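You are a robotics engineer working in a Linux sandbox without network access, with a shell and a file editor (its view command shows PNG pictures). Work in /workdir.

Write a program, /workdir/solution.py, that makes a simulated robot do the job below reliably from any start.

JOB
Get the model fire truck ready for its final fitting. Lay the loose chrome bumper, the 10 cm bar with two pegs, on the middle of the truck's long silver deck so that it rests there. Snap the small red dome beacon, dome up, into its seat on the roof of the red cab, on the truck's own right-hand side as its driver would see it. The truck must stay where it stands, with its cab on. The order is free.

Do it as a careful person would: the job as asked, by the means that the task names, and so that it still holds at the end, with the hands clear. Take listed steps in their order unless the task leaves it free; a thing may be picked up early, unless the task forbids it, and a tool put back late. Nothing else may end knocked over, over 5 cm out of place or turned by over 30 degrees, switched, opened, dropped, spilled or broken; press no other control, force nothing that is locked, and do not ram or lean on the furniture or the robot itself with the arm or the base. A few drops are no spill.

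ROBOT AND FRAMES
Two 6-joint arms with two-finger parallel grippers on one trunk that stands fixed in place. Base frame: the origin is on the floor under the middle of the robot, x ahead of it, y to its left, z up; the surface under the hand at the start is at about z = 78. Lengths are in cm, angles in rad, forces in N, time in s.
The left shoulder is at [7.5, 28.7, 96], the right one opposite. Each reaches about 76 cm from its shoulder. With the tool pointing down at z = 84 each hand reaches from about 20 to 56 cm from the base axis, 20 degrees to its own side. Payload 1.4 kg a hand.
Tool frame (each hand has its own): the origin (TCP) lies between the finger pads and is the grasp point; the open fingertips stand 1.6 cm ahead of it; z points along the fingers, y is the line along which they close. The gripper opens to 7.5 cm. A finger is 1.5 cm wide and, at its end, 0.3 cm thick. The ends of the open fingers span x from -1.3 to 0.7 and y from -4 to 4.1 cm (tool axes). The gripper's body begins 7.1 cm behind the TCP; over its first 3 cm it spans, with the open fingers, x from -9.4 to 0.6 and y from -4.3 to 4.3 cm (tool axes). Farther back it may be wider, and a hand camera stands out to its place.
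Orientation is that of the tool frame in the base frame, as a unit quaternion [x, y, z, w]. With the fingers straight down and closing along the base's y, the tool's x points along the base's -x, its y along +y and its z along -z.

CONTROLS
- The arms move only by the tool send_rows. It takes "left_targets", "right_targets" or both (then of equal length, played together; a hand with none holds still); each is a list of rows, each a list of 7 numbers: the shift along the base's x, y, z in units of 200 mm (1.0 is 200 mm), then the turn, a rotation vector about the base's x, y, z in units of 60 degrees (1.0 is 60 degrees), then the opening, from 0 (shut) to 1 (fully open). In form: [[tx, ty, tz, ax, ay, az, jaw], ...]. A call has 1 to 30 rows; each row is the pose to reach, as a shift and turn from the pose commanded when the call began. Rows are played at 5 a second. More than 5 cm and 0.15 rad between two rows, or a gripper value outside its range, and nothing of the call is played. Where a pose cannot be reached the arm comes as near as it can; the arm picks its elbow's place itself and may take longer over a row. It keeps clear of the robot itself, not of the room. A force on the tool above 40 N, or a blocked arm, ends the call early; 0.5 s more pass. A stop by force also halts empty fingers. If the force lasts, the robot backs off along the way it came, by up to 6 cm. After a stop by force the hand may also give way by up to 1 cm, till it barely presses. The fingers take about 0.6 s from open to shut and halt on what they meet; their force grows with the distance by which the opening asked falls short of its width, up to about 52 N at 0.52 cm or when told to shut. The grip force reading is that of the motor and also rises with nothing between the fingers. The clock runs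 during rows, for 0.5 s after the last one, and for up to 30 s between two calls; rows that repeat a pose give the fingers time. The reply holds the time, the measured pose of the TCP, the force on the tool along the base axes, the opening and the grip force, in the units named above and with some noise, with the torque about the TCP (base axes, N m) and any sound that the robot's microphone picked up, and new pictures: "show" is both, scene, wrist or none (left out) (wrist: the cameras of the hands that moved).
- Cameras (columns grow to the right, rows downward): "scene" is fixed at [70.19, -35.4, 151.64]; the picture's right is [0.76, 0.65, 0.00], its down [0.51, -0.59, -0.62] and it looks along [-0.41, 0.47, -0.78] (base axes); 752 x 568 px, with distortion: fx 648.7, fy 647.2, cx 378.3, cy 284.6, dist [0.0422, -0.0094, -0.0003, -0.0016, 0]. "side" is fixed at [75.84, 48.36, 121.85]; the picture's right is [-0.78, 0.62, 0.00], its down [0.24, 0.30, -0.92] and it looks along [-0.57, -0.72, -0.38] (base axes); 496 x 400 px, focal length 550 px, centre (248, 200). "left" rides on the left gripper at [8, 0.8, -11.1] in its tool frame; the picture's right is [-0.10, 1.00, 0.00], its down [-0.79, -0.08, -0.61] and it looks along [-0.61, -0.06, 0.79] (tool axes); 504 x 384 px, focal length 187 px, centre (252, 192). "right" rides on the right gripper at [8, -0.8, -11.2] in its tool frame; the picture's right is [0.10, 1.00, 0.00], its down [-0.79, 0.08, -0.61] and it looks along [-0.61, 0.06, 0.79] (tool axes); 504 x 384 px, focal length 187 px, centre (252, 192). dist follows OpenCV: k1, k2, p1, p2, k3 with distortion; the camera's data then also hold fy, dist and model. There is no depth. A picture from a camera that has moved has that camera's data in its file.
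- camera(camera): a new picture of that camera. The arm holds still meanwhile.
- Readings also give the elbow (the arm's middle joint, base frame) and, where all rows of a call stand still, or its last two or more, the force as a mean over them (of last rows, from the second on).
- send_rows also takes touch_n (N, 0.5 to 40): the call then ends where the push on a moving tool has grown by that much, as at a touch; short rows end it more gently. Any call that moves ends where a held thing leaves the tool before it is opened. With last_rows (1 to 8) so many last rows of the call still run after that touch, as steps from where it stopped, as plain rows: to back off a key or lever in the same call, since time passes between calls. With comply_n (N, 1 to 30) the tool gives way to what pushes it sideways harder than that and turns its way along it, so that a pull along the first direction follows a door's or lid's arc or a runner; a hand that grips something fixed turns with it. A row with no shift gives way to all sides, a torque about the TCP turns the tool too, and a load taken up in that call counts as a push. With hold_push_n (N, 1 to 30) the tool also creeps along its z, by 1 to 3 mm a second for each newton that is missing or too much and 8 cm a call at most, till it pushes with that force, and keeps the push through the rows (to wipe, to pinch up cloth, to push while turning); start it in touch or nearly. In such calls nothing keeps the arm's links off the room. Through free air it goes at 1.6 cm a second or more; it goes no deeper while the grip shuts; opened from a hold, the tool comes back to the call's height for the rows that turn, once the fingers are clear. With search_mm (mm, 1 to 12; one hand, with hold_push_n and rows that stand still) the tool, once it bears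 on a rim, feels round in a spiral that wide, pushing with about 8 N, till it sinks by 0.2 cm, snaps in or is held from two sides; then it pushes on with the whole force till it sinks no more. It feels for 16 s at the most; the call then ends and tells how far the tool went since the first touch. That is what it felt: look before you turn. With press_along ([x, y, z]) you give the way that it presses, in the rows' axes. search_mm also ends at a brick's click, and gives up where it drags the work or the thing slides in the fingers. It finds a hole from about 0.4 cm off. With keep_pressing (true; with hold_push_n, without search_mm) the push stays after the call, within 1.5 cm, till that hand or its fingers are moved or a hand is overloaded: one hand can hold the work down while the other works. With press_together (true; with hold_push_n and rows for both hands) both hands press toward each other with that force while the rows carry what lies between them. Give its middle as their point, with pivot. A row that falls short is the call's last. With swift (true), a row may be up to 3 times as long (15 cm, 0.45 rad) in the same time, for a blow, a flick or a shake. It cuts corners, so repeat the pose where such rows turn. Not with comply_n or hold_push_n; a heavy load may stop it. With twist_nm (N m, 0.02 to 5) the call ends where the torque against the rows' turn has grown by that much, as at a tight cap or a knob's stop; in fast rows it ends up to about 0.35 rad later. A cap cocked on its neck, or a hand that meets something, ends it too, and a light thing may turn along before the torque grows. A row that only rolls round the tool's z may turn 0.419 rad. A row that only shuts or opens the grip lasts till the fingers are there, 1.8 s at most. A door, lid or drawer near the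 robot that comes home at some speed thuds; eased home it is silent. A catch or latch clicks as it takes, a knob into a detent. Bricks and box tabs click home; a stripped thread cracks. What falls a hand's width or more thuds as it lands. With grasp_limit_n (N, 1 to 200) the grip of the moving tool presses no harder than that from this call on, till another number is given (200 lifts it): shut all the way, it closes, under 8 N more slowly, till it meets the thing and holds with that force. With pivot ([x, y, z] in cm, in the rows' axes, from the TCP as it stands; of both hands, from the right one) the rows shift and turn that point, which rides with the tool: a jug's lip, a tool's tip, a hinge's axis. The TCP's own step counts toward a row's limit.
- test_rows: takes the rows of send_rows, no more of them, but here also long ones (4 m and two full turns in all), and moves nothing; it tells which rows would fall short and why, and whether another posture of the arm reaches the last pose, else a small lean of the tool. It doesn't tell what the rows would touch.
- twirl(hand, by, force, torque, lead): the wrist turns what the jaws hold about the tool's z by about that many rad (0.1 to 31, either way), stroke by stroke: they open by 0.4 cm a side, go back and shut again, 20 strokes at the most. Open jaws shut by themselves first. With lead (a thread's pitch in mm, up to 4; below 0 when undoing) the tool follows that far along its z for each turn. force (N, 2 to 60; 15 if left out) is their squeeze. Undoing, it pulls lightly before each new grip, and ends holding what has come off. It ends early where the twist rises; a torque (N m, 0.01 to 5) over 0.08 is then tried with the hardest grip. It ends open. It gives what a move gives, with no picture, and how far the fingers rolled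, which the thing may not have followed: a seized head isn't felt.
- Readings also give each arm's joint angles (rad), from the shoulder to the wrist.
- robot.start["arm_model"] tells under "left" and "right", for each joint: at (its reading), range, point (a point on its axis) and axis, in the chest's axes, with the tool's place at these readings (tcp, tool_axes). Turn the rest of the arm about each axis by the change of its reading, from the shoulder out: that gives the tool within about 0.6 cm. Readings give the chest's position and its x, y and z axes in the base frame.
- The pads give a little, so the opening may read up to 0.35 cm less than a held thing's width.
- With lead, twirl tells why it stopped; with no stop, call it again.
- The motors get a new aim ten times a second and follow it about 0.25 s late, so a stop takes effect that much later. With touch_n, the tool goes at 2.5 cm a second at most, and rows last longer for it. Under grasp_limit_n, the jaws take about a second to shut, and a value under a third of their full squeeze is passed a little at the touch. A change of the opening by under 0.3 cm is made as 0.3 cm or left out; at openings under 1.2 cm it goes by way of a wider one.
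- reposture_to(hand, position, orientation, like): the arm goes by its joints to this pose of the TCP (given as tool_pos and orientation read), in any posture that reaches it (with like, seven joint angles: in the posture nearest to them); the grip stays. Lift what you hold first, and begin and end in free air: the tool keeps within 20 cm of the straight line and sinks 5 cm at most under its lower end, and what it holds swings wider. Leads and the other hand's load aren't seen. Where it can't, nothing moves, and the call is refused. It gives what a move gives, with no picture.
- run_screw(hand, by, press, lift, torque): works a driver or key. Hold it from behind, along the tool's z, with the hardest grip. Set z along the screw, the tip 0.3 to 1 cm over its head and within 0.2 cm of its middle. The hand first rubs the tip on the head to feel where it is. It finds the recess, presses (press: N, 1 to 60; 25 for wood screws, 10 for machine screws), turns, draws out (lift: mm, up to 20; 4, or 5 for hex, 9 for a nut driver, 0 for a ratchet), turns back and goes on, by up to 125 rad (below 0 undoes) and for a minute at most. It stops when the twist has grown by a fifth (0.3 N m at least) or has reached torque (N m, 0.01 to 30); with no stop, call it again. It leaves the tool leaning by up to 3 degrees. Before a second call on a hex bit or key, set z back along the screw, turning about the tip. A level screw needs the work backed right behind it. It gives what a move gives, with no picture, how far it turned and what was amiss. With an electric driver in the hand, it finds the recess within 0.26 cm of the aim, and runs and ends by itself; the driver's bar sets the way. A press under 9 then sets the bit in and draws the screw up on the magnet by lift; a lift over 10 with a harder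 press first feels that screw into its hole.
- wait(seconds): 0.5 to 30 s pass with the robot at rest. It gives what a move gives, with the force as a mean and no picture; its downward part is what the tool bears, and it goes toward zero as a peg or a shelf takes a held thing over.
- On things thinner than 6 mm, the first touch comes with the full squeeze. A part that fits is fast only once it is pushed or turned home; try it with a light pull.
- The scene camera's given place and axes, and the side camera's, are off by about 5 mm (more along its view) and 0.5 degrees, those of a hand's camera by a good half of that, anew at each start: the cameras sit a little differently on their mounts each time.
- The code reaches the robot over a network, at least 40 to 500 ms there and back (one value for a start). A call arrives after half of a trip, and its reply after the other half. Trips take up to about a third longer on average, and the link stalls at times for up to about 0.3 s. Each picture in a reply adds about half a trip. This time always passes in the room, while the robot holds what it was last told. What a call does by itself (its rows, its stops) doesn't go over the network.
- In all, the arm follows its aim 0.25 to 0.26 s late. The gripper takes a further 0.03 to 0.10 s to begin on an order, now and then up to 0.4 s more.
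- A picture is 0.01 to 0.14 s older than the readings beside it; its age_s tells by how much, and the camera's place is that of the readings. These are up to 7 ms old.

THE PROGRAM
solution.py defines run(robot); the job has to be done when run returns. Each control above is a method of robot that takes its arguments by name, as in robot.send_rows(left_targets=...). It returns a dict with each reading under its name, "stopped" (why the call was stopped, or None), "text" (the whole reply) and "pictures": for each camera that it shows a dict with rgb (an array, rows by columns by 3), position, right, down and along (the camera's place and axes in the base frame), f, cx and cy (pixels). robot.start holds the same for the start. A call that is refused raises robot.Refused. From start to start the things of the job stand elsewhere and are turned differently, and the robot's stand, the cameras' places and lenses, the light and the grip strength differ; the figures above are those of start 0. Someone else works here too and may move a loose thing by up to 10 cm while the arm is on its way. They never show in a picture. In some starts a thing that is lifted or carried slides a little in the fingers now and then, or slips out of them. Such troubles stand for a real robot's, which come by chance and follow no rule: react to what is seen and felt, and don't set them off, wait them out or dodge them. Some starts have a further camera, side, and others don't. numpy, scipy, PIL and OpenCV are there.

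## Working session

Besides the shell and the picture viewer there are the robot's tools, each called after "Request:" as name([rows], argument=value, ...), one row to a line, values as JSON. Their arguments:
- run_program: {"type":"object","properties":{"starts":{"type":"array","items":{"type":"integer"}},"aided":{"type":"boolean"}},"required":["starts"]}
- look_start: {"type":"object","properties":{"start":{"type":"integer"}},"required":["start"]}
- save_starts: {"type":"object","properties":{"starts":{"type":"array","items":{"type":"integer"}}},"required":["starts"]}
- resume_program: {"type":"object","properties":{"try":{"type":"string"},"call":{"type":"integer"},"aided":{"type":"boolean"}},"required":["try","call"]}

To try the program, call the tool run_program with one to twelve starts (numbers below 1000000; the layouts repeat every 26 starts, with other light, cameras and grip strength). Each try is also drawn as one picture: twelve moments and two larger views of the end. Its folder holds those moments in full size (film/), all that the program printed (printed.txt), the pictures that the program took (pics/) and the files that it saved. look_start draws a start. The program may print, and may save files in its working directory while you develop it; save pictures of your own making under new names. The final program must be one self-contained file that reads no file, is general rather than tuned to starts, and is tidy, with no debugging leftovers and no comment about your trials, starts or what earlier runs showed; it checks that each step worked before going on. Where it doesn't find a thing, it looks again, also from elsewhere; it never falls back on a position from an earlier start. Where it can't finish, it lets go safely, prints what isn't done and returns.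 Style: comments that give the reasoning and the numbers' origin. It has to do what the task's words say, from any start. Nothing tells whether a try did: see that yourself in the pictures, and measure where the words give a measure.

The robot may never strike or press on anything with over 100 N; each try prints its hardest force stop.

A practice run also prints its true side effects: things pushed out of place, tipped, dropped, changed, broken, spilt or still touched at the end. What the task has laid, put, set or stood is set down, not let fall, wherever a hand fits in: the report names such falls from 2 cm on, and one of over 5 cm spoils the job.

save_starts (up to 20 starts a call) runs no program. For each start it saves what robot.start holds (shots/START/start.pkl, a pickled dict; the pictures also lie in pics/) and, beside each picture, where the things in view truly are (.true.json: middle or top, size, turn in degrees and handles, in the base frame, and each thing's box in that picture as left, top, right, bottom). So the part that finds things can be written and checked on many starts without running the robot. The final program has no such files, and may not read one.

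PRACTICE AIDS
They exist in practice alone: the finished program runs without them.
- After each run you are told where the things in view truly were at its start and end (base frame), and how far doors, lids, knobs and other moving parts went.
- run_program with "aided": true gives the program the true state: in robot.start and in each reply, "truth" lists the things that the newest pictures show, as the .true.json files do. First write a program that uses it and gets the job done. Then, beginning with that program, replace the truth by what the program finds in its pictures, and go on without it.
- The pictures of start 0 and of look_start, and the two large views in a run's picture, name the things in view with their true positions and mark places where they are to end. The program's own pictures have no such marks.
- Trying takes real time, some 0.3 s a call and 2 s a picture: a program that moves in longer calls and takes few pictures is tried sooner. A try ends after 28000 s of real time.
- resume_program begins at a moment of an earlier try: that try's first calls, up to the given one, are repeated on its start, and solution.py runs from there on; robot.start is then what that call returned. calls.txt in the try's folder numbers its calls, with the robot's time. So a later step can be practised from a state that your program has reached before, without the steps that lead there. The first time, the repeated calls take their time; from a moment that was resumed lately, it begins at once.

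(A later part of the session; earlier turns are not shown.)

Request:
run_program(starts=[1043,1044,1045,1046,1047,1048,1049,1050,1051,1052,1053,1054], aided=false)

```text
start 1043: the program ran to its end; ended at 167 s after 87 calls; force stops 0; side effects: none; picture: runs/113_start1043/film.png
truly, at the start (base frame, cm): chrome bumper middle [51.8, -5.8, 79.4], turned -123.0 degrees; truck deck top [40.2, -8.8, 83.8], turned -90.0 degrees; truck cab middle [40.0, 9.8, 83.8], turned -90.0 degrees; front left wheel middle [35.8, 7.5, 80.1], turned to -0.0 degrees (shut 0.0, open 360.0); boom rest middle [40.0, 2.3, 85.1], turned -90.0 degrees; front right wheel middle [44.2, 7.5, 80.1], turned to -0.0 degrees (shut 0.0, open 360.0); model fire truck middle [39.9, -7.9, 82.1], turned -90.0 degrees; rear left wheel middle [36.5, -20.4, 80.1], turned to -0.0 degrees (shut 0.0, open 360.0); roof beacon middle [52.0, 7.0, 78.6], turned -90.0 degrees; rear right wheel middle [43.4, -20.4, 80.1], turned to -0.0 degrees (shut 0.0, open 360.0); wax tin middle [60.5, -48.0, 78.7], turned -90.0 degrees; dusting brush middle [55.7, -68.4, 78.5], turned -89.0 degrees; cement brush middle [59.5, -66.1, 78.3], turned -92.0 degrees
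truly, at the end (base frame, cm): chrome bumper middle [40.5, -9.0, 85.0], turned 179.0 degrees; truck deck top [40.2, -9.0, 83.8], turned -90.0 degrees; truck cab middle [39.8, 9.6, 83.8], turned -89.0 degrees; rear left wheel middle [36.6, -20.6, 80.1], turned to 5.6 degrees (shut 0.0, open 360.0); rear right wheel middle [43.5, -20.6, 80.1], turned to 5.6 degrees (shut 0.0, open 360.0); roof beacon middle [42.4, 10.0, 87.7], turned -65.0 degrees; front left wheel middle [35.8, 7.3, 80.1], turned to 5.6 degrees (shut 0.0, open 360.0); model fire truck middle [39.9, -8.1, 82.1], turned -90.0 degrees; front right wheel middle [44.2, 7.3, 80.1], turned to 5.6 degrees (shut 0.0, open 360.0); boom rest middle [40.0, 2.1, 85.1], turned -90.0 degrees; wax tin middle [60.5, -48.0, 78.7], turned -90.0 degrees
truly, parts that move: front left wheel turns from 0 (shut) to 360 (open) degrees: -0 at the start, -0 to 5.6 on the way, 5.6 at the end; front right wheel turns from 0 (shut) to 360 (open) degrees: -0 at the start, -0 to 5.6 on the way, 5.6 at the end; rear left wheel turns from 0 (shut) to 360 (open) degrees: -0 at the start, -0 to 5.6 on the way, 5.6 at the end; rear right wheel turns from 0 (shut) to 360 (open) degrees: -0 at the start, -0 to 5.6 on the way, 5.6 at the end; clothes peg leg turns from 0 (shut) to 14 (open) degrees: -0 at the start, -0 to -0 on the way, -0 at the end

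start 1044: the program ran to its end; ended at 178 s after 97 calls; force stops 0; side effects: none; picture: runs/113_start1044/film.png
truly, at the start (base frame, cm): chrome bumper middle [55.8, -24.8, 79.2], turned 24.0 degrees; truck deck top [45.2, -8.8, 83.8], turned -90.0 degrees; truck cab middle [45.0, 9.8, 83.8], turned -90.0 degrees; front left wheel middle [40.8, 7.5, 80.1], turned to -0.0 degrees (shut 0.0, open 360.0); boom rest middle [45.0, 2.3, 85.1], turned -90.0 degrees; model fire truck middle [44.9, -7.9, 82.1], turned -90.0 degrees; front right wheel middle [49.2, 7.5, 80.1], turned to -0.0 degrees (shut 0.0, open 360.0); rear left wheel middle [41.5, -20.4, 80.1], turned to -0.0 degrees (shut 0.0, open 360.0); roof beacon middle [57.0, 7.0, 78.6], turned -90.0 degrees; rear right wheel middle [48.4, -20.4, 80.1], turned to -0.0 degrees (shut 0.0, open 360.0); wax tin middle [65.5, -48.0, 78.7], turned -90.0 degrees
truly, at the end (base frame, cm): chrome bumper middle [45.1, -9.1, 85.0], turned 1.0 degrees; truck deck top [45.2, -9.0, 83.8], turned -90.0 degrees; truck cab middle [44.9, 9.5, 83.8], turned -89.0 degrees; rear left wheel middle [41.6, -20.6, 80.1], turned to 5.7 degrees (shut 0.0, open 360.0); roof beacon middle [47.5, 9.9, 87.7], turned -65.0 degrees; rear right wheel middle [48.5, -20.6, 80.1], turned to 5.6 degrees (shut 0.0, open 360.0); front left wheel middle [40.8, 7.3, 80.1], turned to 5.5 degrees (shut 0.0, open 360.0); boom rest middle [45.0, 2.1, 85.1], turned -90.0 degrees; front right wheel middle [49.2, 7.3, 80.1], turned to 5.5 degrees (shut 0.0, open 360.0)
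truly, parts that move: front left wheel turns from 0 (shut) to 360 (open) degrees: -0 at the start, -0 to 5.5 on the way, 5.5 at the end; front right wheel turns from 0 (shut) to 360 (open) degrees: -0 at the start, -0 to 5.5 on the way, 5.5 at the end; rear left wheel turns from 0 (shut) to 360 (open) degrees: -0 at the start, -0 to 5.7 on the way, 5.7 at the end; rear right wheel turns from 0 (shut) to 360 (open) degrees: -0 at the start, -0 to 5.6 on the way, 5.6 at the end; magnifier head turns from -15 (shut) to 60 (open) degrees: -0 at the start, -0 to -0 on the way, -0 at the end; boom turns from 0 (shut) to 45 (open) degrees: 0 at the start, 0 to 0 on the way, 0 at the end

start 1045: the program ran to its end; ended at 156 s after 97 calls; force stops 0; side effects: none; picture: runs/113_start1045/film.png
truly, at the start (base frame, cm): chrome bumper middle [51.8, -8.2, 79.4], turned 76.0 degrees; truck deck top [40.2, -3.8, 83.8], turned -90.0 degrees; truck cab middle [40.0, 14.8, 83.8], turned -90.0 degrees; boom rest middle [40.0, 7.3, 85.1], turned -90.0 degrees; front left wheel middle [35.8, 12.5, 80.1], turned to -0.0 degrees (shut 0.0, open 360.0); front right wheel middle [44.2, 12.5, 80.1], turned to -0.0 degrees (shut 0.0, open 360.0); model fire truck middle [39.9, -2.9, 82.1], turned -90.0 degrees; roof beacon middle [52.0, 12.0, 78.6], turned -90.0 degrees; rear left wheel middle [36.5, -15.4, 80.1], turned to -0.0 degrees (shut 0.0, open 360.0); rear right wheel middle [43.4, -15.4, 80.1], turned to -0.0 degrees (shut 0.0, open 360.0); wax tin middle [60.5, -43.0, 78.7], turned -90.0 degrees; dusting brush middle [55.7, -63.4, 78.5], turned -89.0 degrees; cement brush middle [59.5, -61.1, 78.3], turned -92.0 degrees; wide paint brush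 middle [63.0, -61.2, 78.4], turned -86.0 degrees
truly, at the end (base frame, cm): chrome bumper middle [40.8, -3.7, 85.0], turned -179.0 degrees; truck deck top [40.2, -4.0, 83.8], turned -90.0 degrees; truck cab middle [39.8, 14.6, 83.8], turned -89.0 degrees; rear left wheel middle [36.5, -15.6, 80.1], turned to 5.6 degrees (shut 0.0, open 360.0); roof beacon middle [42.4, 15.1, 87.7], turned -66.0 degrees; rear right wheel middle [43.4, -15.6, 80.1], turned to 5.6 degrees (shut 0.0, open 360.0); front left wheel middle [35.8, 12.3, 80.1], turned to 5.6 degrees (shut 0.0, open 360.0); boom rest middle [40.0, 7.1, 85.1], turned -90.0 degrees; front right wheel middle [44.2, 12.3, 80.1], turned to 5.6 degrees (shut 0.0, open 360.0); wax tin middle [60.5, -43.0, 78.7], turned -90.0 degrees
truly, parts that move: front left wheel turns from 0 (shut) to 360 (open) degrees: -0 at the start, -0 to 5.6 on the way, 5.6 at the end; front right wheel turns from 0 (shut) to 360 (open) degrees: -0 at the start, -0 to 5.6 on the way, 5.6 at the end; rear left wheel turns from 0 (shut) to 360 (open) degrees: -0 at the start, -0 to 5.6 on the way, 5.6 at the end; rear right wheel turns from 0 (shut) to 360 (open) degrees: -0 at the start, -0 to 5.6 on the way, 5.6 at the end

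start 1046: the program ran to its end; ended at 306 s after 194 calls; force stops 0; side effects: none; picture: runs/113_start1046/film.png
truly, at the start (base frame, cm): chrome bumper middle [58.6, -26.6, 79.3], turned -3.0 degrees; truck deck top [45.2, -8.8, 83.8], turned -90.0 degrees; truck cab middle [45.0, 9.8, 83.8], turned -90.0 degrees; front left wheel middle [40.8, 7.5, 80.1], turned to -0.0 degrees (shut 0.0, open 360.0); boom rest middle [45.0, 2.3, 85.1], turned -90.0 degrees; front right wheel middle [49.2, 7.5, 80.1], turned to -0.0 degrees (shut 0.0, open 360.0); model fire truck middle [44.9, -7.9, 82.1], turned -90.0 degrees; rear left wheel middle [41.5, -20.4, 80.1], turned to -0.0 degrees (shut 0.0, open 360.0); roof beacon middle [57.0, 7.0, 78.6], turned -90.0 degrees; rear right wheel middle [48.4, -20.4, 80.1], turned to -0.0 degrees (shut 0.0, open 360.0); wax tin middle [65.5, -48.0, 78.7], turned -90.0 degrees
truly, at the end (base frame, cm): chrome bumper middle [45.5, -9.6, 85.0], turned 179.0 degrees; truck deck top [45.2, -9.4, 83.8], turned -90.0 degrees; truck cab middle [44.9, 9.3, 83.8], turned -89.0 degrees; rear left wheel middle [41.6, -21.0, 80.1], turned to 16.9 degrees (shut 0.0, open 360.0); rear right wheel middle [48.5, -21.0, 80.1], turned to 16.9 degrees (shut 0.0, open 360.0); roof beacon middle [47.4, 9.7, 87.7], turned -72.0 degrees; front left wheel middle [40.8, 6.9, 80.1], turned to 17.0 degrees (shut 0.0, open 360.0); model fire truck middle [44.9, -8.6, 82.1], turned -90.0 degrees; front right wheel middle [49.2, 6.9, 80.1], turned to 16.9 degrees (shut 0.0, open 360.0); boom rest middle [45.0, 1.7, 85.1], turned -90.0 degrees
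truly, parts that move: front left wheel turns from 0 (shut) to 360 (open) degrees: -0 at the start, -0 to 17 on the way, 17 at the end; front right wheel turns from 0 (shut) to 360 (open) degrees: -0 at the start, -0 to 16.9 on the way, 16.9 at the end; rear left wheel turns from 0 (shut) to 360 (open) degrees: -0 at the start, -0 to 16.9 on the way, 16.9 at the end; rear right wheel turns from 0 (shut) to 360 (open) degrees: -0 at the start, -0 to 16.9 on the way, 16.9 at the end; boom turns from 0 (shut) to 45 (open) degrees: 0 at the start, 0 to 0 on the way, 0 at the end
Setback: the bumper is not where it was

start 1047: the program ran to its end; ended at 364 s after 230 calls; force stops 0; side effects: none; picture: runs/113_start1047/film.png
truly, at the start (base frame, cm): chrome bumper middle [56.9, 0.3, 79.4], turned -93.0 degrees; truck deck top [45.2, -3.8, 83.8], turned -90.0 degrees; truck cab middle [45.0, 14.8, 83.8], turned -90.0 degrees; front left wheel middle [40.8, 12.5, 80.1], turned to -0.0 degrees (shut 0.0, open 360.0); boom rest middle [45.0, 7.3, 85.1], turned -90.0 degrees; front right wheel middle [49.2, 12.5, 80.1], turned to -0.0 degrees (shut 0.0, open 360.0); rear left wheel middle [41.5, -15.4, 80.1], turned to -0.0 degrees (shut 0.0, open 360.0); model fire truck middle [44.9, -2.9, 82.1], turned -90.0 degrees; rear right wheel middle [48.4, -15.4, 80.1], turned to -0.0 degrees (shut 0.0, open 360.0); roof beacon middle [57.0, 12.0, 78.6], turned -90.0 degrees
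truly, at the end (base frame, cm): chrome bumper middle [46.3, -3.2, 85.0], turned -179.0 degrees; truck deck top [45.2, -4.0, 83.8], turned -90.0 degrees; truck cab middle [45.2, 14.7, 83.8], turned -91.0 degrees; rear left wheel middle [41.6, -15.6, 80.1], turned to 5.6 degrees (shut 0.0, open 360.0); roof beacon middle [47.8, 15.0, 87.7], turned -71.0 degrees; front left wheel middle [40.8, 12.3, 80.1], turned to 5.5 degrees (shut 0.0, open 360.0); rear right wheel middle [48.5, -15.6, 80.1], turned to 5.8 degrees (shut 0.0, open 360.0); boom rest middle [45.0, 7.1, 85.1], turned -90.0 degrees; front right wheel middle [49.3, 12.3, 80.1], turned to 5.8 degrees (shut 0.0, open 360.0)
truly, parts that move: front left wheel turns from 0 (shut) to 360 (open) degrees: -0 at the start, -0 to 5.6 on the way, 5.5 at the end; front right wheel turns from 0 (shut) to 360 (open) degrees: -0 at the start, -0 to 5.9 on the way, 5.8 at the end; rear left wheel turns from 0 (shut) to 360 (open) degrees: -0 at the start, -0 to 5.7 on the way, 5.6 at the end; rear right wheel turns from 0 (shut) to 360 (open) degrees: -0 at the start, -0 to 5.9 on the way, 5.8 at the end; magnifier head turns from -15 (shut) to 60 (open) degrees: -0 at the start, -0 to -0 on the way, -0 at the end

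start 1048: the program ran to its end; ended at 190 s after 116 calls; force stops 0; side effects: none; picture: runs/113_start1048/film.png
truly, at the start (base frame, cm): chrome bumper middle [57.3, -5.2, 79.2], turned -8.0 degrees; truck deck top [45.2, -8.8, 83.8], turned -90.0 degrees; truck cab middle [45.0, 9.8, 83.8], turned -90.0 degrees; rear left wheel middle [41.5, -20.4, 80.1], turned to -0.0 degrees (shut 0.0, open 360.0); front left wheel middle [40.8, 7.5, 80.1], turned to -0.0 degrees (shut 0.0, open 360.0); model fire truck middle [44.9, -7.9, 82.1], turned -90.0 degrees; boom rest middle [45.0, 2.3, 85.1], turned -90.0 degrees; rear right wheel middle [48.4, -20.4, 80.1], turned to -0.0 degrees (shut 0.0, open 360.0); front right wheel middle [49.2, 7.5, 80.1], turned to -0.0 degrees (shut 0.0, open 360.0); roof beacon middle [57.0, 7.0, 78.6], turned -90.0 degrees
truly, at the end (base frame, cm): chrome bumper middle [45.8, -8.8, 85.0], turned 0.0 degrees; truck deck top [45.2, -9.0, 83.8], turned -90.0 degrees; truck cab middle [44.9, 9.5, 83.8], turned -89.0 degrees; rear left wheel middle [41.5, -20.6, 80.1], turned to 5.6 degrees (shut 0.0, open 360.0); rear right wheel middle [48.4, -20.6, 80.1], turned to 5.6 degrees (shut 0.0, open 360.0); roof beacon middle [47.5, 9.9, 87.7], turned -65.0 degrees; front left wheel middle [40.8, 7.3, 80.1], turned to 5.6 degrees (shut 0.0, open 360.0); model fire truck middle [44.9, -8.1, 82.1], turned -90.0 degrees; boom rest middle [45.0, 2.1, 85.1], turned -90.0 degrees; front right wheel middle [49.2, 7.3, 80.1], turned to 5.6 degrees (shut 0.0, open 360.0)
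truly, parts that move: rear left wheel turns from 0 (shut) to 360 (open) degrees: -0 at the start, -0 to 5.6 on the way, 5.6 at the end; front left wheel turns from 0 (shut) to 360 (open) degrees: -0 at the start, -0 to 5.6 on the way, 5.6 at the end; rear right wheel turns from 0 (shut) to 360 (open) degrees: -0 at the start, -0 to 5.6 on the way, 5.6 at the end; front right wheel turns from 0 (shut) to 360 (open) degrees: -0 at the start, -0 to 5.6 on the way, 5.6 at the end; magnifier head turns from -15 (shut) to 60 (open) degrees: -0 at the start, -0 to -0 on the way, -0 at the end

start 1049: the program ran to its end; ended at 178 s after 102 calls; force stops 0; side effects: none; picture: runs/113_start1049/film.png
truly, at the start (base frame, cm): chrome bumper middle [52.1, -12.0, 79.4], turned 139.0 degrees; truck deck top [40.2, -3.8, 83.8], turned -90.0 degrees; truck cab middle [40.0, 14.8, 83.8], turned -90.0 degrees; boom rest middle [40.0, 7.3, 85.1], turned -90.0 degrees; front left wheel middle [35.8, 12.5, 80.1], turned to -0.0 degrees (shut 0.0, open 360.0); front right wheel middle [44.2, 12.5, 80.1], turned to -0.0 degrees (shut 0.0, open 360.0); model fire truck middle [39.9, -2.9, 82.1], turned -90.0 degrees; roof beacon middle [52.0, 12.0, 78.6], turned -90.0 degrees; rear left wheel middle [36.5, -15.4, 80.1], turned to -0.0 degrees (shut 0.0, open 360.0); rear right wheel middle [43.4, -15.4, 80.1], turned to -0.0 degrees (shut 0.0, open 360.0); wax tin middle [60.5, -43.0, 78.7], turned -90.0 degrees; cement brush middle [59.5, -61.1, 78.3], turned -92.0 degrees; wide paint brush middle [63.0, -61.2, 78.4], turned -86.0 degrees
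truly, at the end (base frame, cm): chrome bumper middle [40.5, -4.1, 85.0], turned -178.0 degrees; truck deck top [40.2, -4.0, 83.8], turned -90.0 degrees; truck cab middle [39.9, 14.7, 83.8], turned -89.0 degrees; roof beacon middle [42.5, 15.1, 87.7], turned -71.0 degrees; rear left wheel middle [36.5, -15.6, 80.1], turned to 5.6 degrees (shut 0.0, open 360.0); rear right wheel middle [43.4, -15.6, 80.1], turned to 5.6 degrees (shut 0.0, open 360.0); boom rest middle [40.0, 7.1, 85.1], turned -90.0 degrees; front right wheel middle [44.2, 12.3, 80.1], turned to 5.6 degrees (shut 0.0, open 360.0); wax tin middle [60.5, -43.0, 78.7], turned -90.0 degrees
truly, parts that move: front left wheel turns from 0 (shut) to 360 (open) degrees: -0 at the start, -0 to 5.6 on the way, 5.6 at the end; front right wheel turns from 0 (shut) to 360 (open) degrees: -0 at the start, -0 to 5.6 on the way, 5.6 at the end; rear left wheel turns from 0 (shut) to 360 (open) degrees: -0 at the start, -0 to 5.6 on the way, 5.6 at the end; rear right wheel turns from 0 (shut) to 360 (open) degrees: -0 at the start, -0 to 5.6 on the way, 5.6 at the end; boom turns from 0 (shut) to 45 (open) degrees: 0 at the start, 0 to 0 on the way, 0 at the end

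start 1050: the program ran to its end; ended at 190 s after 94 calls; force stops 0; side effects: none; picture: runs/113_start1050/film.png
truly, at the start (base frame, cm): chrome bumper middle [57.3, -10.0, 79.3], turned 146.0 degrees; truck deck top [45.2, -8.8, 83.8], turned -90.0 degrees; truck cab middle [45.0, 9.8, 83.8], turned -90.0 degrees; front left wheel middle [40.8, 7.5, 80.1], turned to -0.0 degrees (shut 0.0, open 360.0); rear left wheel middle [41.5, -20.4, 80.1], turned to -0.0 degrees (shut 0.0, open 360.0); boom rest middle [45.0, 2.4, 85.1], turned -90.0 degrees; model fire truck middle [44.9, -7.9, 82.1], turned -90.0 degrees; rear right wheel middle [48.4, -20.4, 80.1], turned to -0.0 degrees (shut 0.0, open 360.0); front right wheel middle [49.2, 7.5, 80.1], turned to -0.0 degrees (shut 0.0, open 360.0); roof beacon middle [57.0, 7.0, 78.6], turned -90.0 degrees
truly, at the end (base frame, cm): chrome bumper middle [45.3, -9.3, 85.0], turned -179.0 degrees; truck deck top [45.2, -9.0, 83.8], turned -90.0 degrees; truck cab middle [44.9, 9.5, 83.8], turned -89.0 degrees; rear left wheel middle [41.6, -20.6, 80.1], turned to 5.6 degrees (shut 0.0, open 360.0); rear right wheel middle [48.5, -20.6, 80.1], turned to 5.6 degrees (shut 0.0, open 360.0); roof beacon middle [47.5, 9.9, 87.7], turned -65.0 degrees; front left wheel middle [40.8, 7.3, 80.1], turned to 5.6 degrees (shut 0.0, open 360.0); model fire truck middle [44.9, -8.1, 82.1], turned -90.0 degrees
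truly, parts that move: front left wheel turns from 0 (shut) to 360 (open) degrees: -0 at the start, -0 to 5.6 on the way, 5.6 at the end; rear left wheel turns from 0 (shut) to 360 (open) degrees: -0 at the start, -0 to 5.6 on the way, 5.6 at the end; rear right wheel turns from 0 (shut) to 360 (open) degrees: -0 at the start, -0 to 5.6 on the way, 5.6 at the end; front right wheel turns from 0 (shut) to 360 (open) degrees: -0 at the start, -0 to 5.6 on the way, 5.6 at the end; magnifier head turns from -15 (shut) to 60 (open) degrees: -0 at the start, -0 to -0 on the way, -0 at the end; boom turns from 0 (shut) to 45 (open) degrees: 0 at the start, 0 to 0 on the way, 0 at the end

start 1051: the program ran to its end; ended at 215 s after 114 calls; force stops 0; side effects: none; picture: runs/113_start1051/film.png
truly, at the start (base frame, cm): chrome bumper middle [51.5, -19.3, 79.2], turned -30.0 degrees; truck deck top [40.2, -3.8, 83.8], turned -90.0 degrees; truck cab middle [40.0, 14.8, 83.8], turned -90.0 degrees; boom rest middle [40.0, 7.4, 85.1], turned -90.0 degrees; front left wheel middle [35.8, 12.5, 80.1], turned to -0.0 degrees (shut 0.0, open 360.0); front right wheel middle [44.2, 12.5, 80.1], turned to -0.0 degrees (shut 0.0, open 360.0); model fire truck middle [39.9, -2.9, 82.1], turned -90.0 degrees; roof beacon middle [52.0, 12.0, 78.6], turned -90.0 degrees; rear left wheel middle [36.5, -15.4, 80.1], turned to -0.0 degrees (shut 0.0, open 360.0); rear right wheel middle [43.4, -15.4, 80.1], turned to -0.0 degrees (shut 0.0, open 360.0); wax tin middle [60.5, -43.0, 78.7], turned -90.0 degrees; dusting brush middle [55.7, -63.4, 78.5], turned -89.0 degrees; cement brush middle [59.5, -61.1, 78.3], turned -92.0 degrees; wide paint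 brush middle [63.0, -61.2, 78.4], turned -86.0 degrees
truly, at the end (base frame, cm): chrome bumper middle [40.4, -4.3, 85.0], turned 0.0 degrees; truck deck top [40.2, -4.0, 83.8], turned -90.0 degrees; truck cab middle [39.9, 14.7, 83.8], turned -89.0 degrees; roof beacon middle [42.5, 15.1, 87.7], turned -72.0 degrees; rear left wheel middle [36.5, -15.6, 80.1], turned to 5.6 degrees (shut 0.0, open 360.0); rear right wheel middle [43.4, -15.6, 80.1], turned to 5.6 degrees (shut 0.0, open 360.0); boom rest middle [40.0, 7.1, 85.1], turned -90.0 degrees; front right wheel middle [44.2, 12.3, 80.1], turned to 5.6 degrees (shut 0.0, open 360.0); wax tin middle [60.5, -43.0, 78.7], turned -90.0 degrees; model fire truck middle [39.9, -3.1, 82.1], turned -90.0 degrees
truly, parts that move: front left wheel turns from 0 (shut) to 360 (open) degrees: -0 at the start, -0 to 5.6 on the way, 5.6 at the end; front right wheel turns from 0 (shut) to 360 (open) degrees: -0 at the start, -0 to 6.7 on the way, 5.6 at the end; rear left wheel turns from 0 (shut) to 360 (open) degrees: -0 at the start, -0 to 5.6 on the way, 5.6 at the end; rear right wheel turns from 0 (shut) to 360 (open) degrees: -0 at the start, -0 to 6.7 on the way, 5.6 at the end; magnifier head turns from -15 (shut) to 60 (open) degrees: -0 at the start, -0 to -0 on the way, -0 at the end; boom turns from 0 (shut) to 45 (open) degrees: 0 at the start, 0 to 0 on the way, 0 at the end; boom extension slides from 0 (shut) to 150 (open) mm: 0 at the start, 0 to 0 on the way, 0 at the end

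start 1052: the program ran to its end; ended at 365 s after 202 calls; force stops 0; side effects: none; picture: runs/113_start1052/film.png
truly, at the start (base frame, cm): chrome bumper middle [54.3, -23.0, 79.2], turned 10.0 degrees; truck deck top [45.2, -8.8, 83.8], turned -90.0 degrees; truck cab middle [45.0, 9.8, 83.8], turned -90.0 degrees; front left wheel middle [40.8, 7.5, 80.1], turned to -0.0 degrees (shut 0.0, open 360.0); boom rest middle [45.0, 2.3, 85.1], turned -90.0 degrees; model fire truck middle [44.9, -7.9, 82.1], turned -90.0 degrees; front right wheel middle [49.2, 7.5, 80.1], turned to -0.0 degrees (shut 0.0, open 360.0); rear left wheel middle [41.5, -20.4, 80.1], turned to -0.0 degrees (shut 0.0, open 360.0); roof beacon middle [57.0, 7.0, 78.6], turned -90.0 degrees; rear right wheel middle [48.4, -20.4, 80.1], turned to -0.0 degrees (shut 0.0, open 360.0); wax tin middle [65.5, -48.0, 78.7], turned -90.0 degrees
truly, at the end (base frame, cm): chrome bumper middle [45.2, -9.1, 85.0], turned 1.0 degrees; truck deck top [45.2, -9.0, 83.8], turned -90.0 degrees; truck cab middle [45.0, 9.6, 83.8], turned -90.0 degrees; rear left wheel middle [41.6, -20.6, 80.1], turned to 5.6 degrees (shut 0.0, open 360.0); rear right wheel middle [48.5, -20.6, 80.1], turned to 5.6 degrees (shut 0.0, open 360.0); roof beacon middle [47.6, 10.0, 87.7], turned -66.0 degrees; front left wheel middle [40.8, 7.3, 80.1], turned to 5.6 degrees (shut 0.0, open 360.0); model fire truck middle [44.9, -8.1, 82.1], turned -90.0 degrees
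truly, parts that move: front left wheel turns from 0 (shut) to 360 (open) degrees: -0 at the start, -0 to 5.8 on the way, 5.6 at the end; front right wheel turns from 0 (shut) to 360 (open) degrees: -0 at the start, -0 to 5.7 on the way, 5.6 at the end; rear left wheel turns from 0 (shut) to 360 (open) degrees: -0 at the start, -0 to 5.8 on the way, 5.6 at the end; rear right wheel turns from 0 (shut) to 360 (open) degrees: -0 at the start, -0 to 5.7 on the way, 5.6 at the end; boom turns from 0 (shut) to 45 (open) degrees: 0 at the start, 0 to 0 on the way, 0 at the end

start 1053: the program ran to its end; ended at 228 s after 128 calls; force stops 0; side effects: none; picture: runs/113_start1053/film.png
truly, at the start (base frame, cm): chrome bumper middle [50.1, -6.1, 79.2], turned 161.0 degrees; truck deck top [40.2, -8.8, 83.8], turned -90.0 degrees; truck cab middle [40.0, 9.8, 83.8], turned -90.0 degrees; model fire truck middle [39.9, -7.9, 82.1], turned -90.0 degrees; front left wheel middle [35.8, 7.5, 80.1], turned to -0.0 degrees (shut 0.0, open 360.0); boom rest middle [40.0, 2.3, 85.1], turned -90.0 degrees; rear left wheel middle [36.5, -20.4, 80.1], turned to -0.0 degrees (shut 0.0, open 360.0); front right wheel middle [44.2, 7.5, 80.1], turned to -0.0 degrees (shut 0.0, open 360.0); rear right wheel middle [43.4, -20.4, 80.1], turned to -0.0 degrees (shut 0.0, open 360.0); roof beacon middle [52.0, 7.0, 78.6], turned -90.0 degrees
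truly, at the end (base frame, cm): chrome bumper middle [40.5, -8.6, 85.0], turned -179.0 degrees; truck deck top [40.2, -9.0, 83.8], turned -90.0 degrees; truck cab middle [39.8, 9.6, 83.8], turned -89.0 degrees; rear left wheel middle [36.5, -20.6, 80.1], turned to 5.7 degrees (shut 0.0, open 360.0); rear right wheel middle [43.4, -20.6, 80.1], turned to 5.7 degrees (shut 0.0, open 360.0); roof beacon middle [42.4, 10.1, 87.7], turned -67.0 degrees; model fire truck middle [39.9, -8.1, 82.1], turned -90.0 degrees; front right wheel middle [44.2, 7.3, 80.1], turned to 5.6 degrees (shut 0.0, open 360.0); boom rest middle [40.0, 2.1, 85.1], turned -90.0 degrees; wax tin middle [60.5, -48.0, 78.7], turned -90.0 degrees
truly, parts that move: front left wheel turns from 0 (shut) to 360 (open) degrees: -0 at the start, -0 to 5.5 on the way, 5.5 at the end; rear left wheel turns from 0 (shut) to 360 (open) degrees: -0 at the start, -0 to 5.7 on the way, 5.7 at the end; front right wheel turns from 0 (shut) to 360 (open) degrees: -0 at the start, -0 to 5.6 on the way, 5.6 at the end; rear right wheel turns from 0 (shut) to 360 (open) degrees: -0 at the start, -0 to 5.7 on the way, 5.7 at the end; clothes peg leg turns from 0 (shut) to 14 (open) degrees: -0 at the start, -0 to -0 on the way, -0 at the end; magnifier head turns from -15 (shut) to 60 (open) degrees: -0 at the start, -0 to -0 on the way, -0 at the end
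Setback: the bumper has been moved

start 1054: the program ran to its end; ended at 202 s after 111 calls; force stops 0; side effects: none; picture: runs/113_start1054/film.png
truly, at the start (base frame, cm): chrome bumper middle [56.1, -26.8, 79.2], turned -155.0 degrees; truck deck top [45.2, -8.8, 83.8], turned -90.0 degrees; truck cab middle [45.0, 9.8, 83.8], turned -90.0 degrees; front left wheel middle [40.8, 7.5, 80.1], turned to -0.0 degrees (shut 0.0, open 360.0); boom rest middle [45.0, 2.3, 85.1], turned -90.0 degrees; model fire truck middle [44.9, -7.9, 82.1], turned -90.0 degrees; front right wheel middle [49.2, 7.5, 80.1], turned to -0.0 degrees (shut 0.0, open 360.0); roof beacon middle [57.0, 7.0, 78.6], turned -90.0 degrees; rear left wheel middle [41.5, -20.4, 80.1], turned to -0.0 degrees (shut 0.0, open 360.0); rear right wheel middle [48.4, -20.4, 80.1], turned to -0.0 degrees (shut 0.0, open 360.0)
truly, at the end (base frame, cm): chrome bumper middle [45.5, -9.0, 85.0], turned -180.0 degrees; truck deck top [45.2, -9.0, 83.8], turned -90.0 degrees; truck cab middle [45.1, 9.5, 83.8], turned -90.0 degrees; rear left wheel middle [41.5, -20.6, 80.1], turned to 5.6 degrees (shut 0.0, open 360.0); rear right wheel middle [48.4, -20.6, 80.1], turned to 5.6 degrees (shut 0.0, open 360.0); roof beacon middle [47.7, 9.9, 87.7], turned -71.0 degrees; front left wheel middle [40.8, 7.3, 80.1], turned to 5.6 degrees (shut 0.0, open 360.0); model fire truck middle [44.9, -8.1, 82.1], turned -90.0 degrees
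truly, parts that move: front left wheel turns from 0 (shut) to 360 (open) degrees: -0 at the start, -0 to 5.7 on the way, 5.6 at the end; front right wheel turns from 0 (shut) to 360 (open) degrees: -0 at the start, -0 to 5.7 on the way, 5.6 at the end; rear left wheel turns from 0 (shut) to 360 (open) degrees: -0 at the start, -0 to 5.6 on the way, 5.6 at the end; rear right wheel turns from 0 (shut) to 360 (open) degrees: -0 at the start, -0 to 5.7 on the way, 5.6 at the end
```

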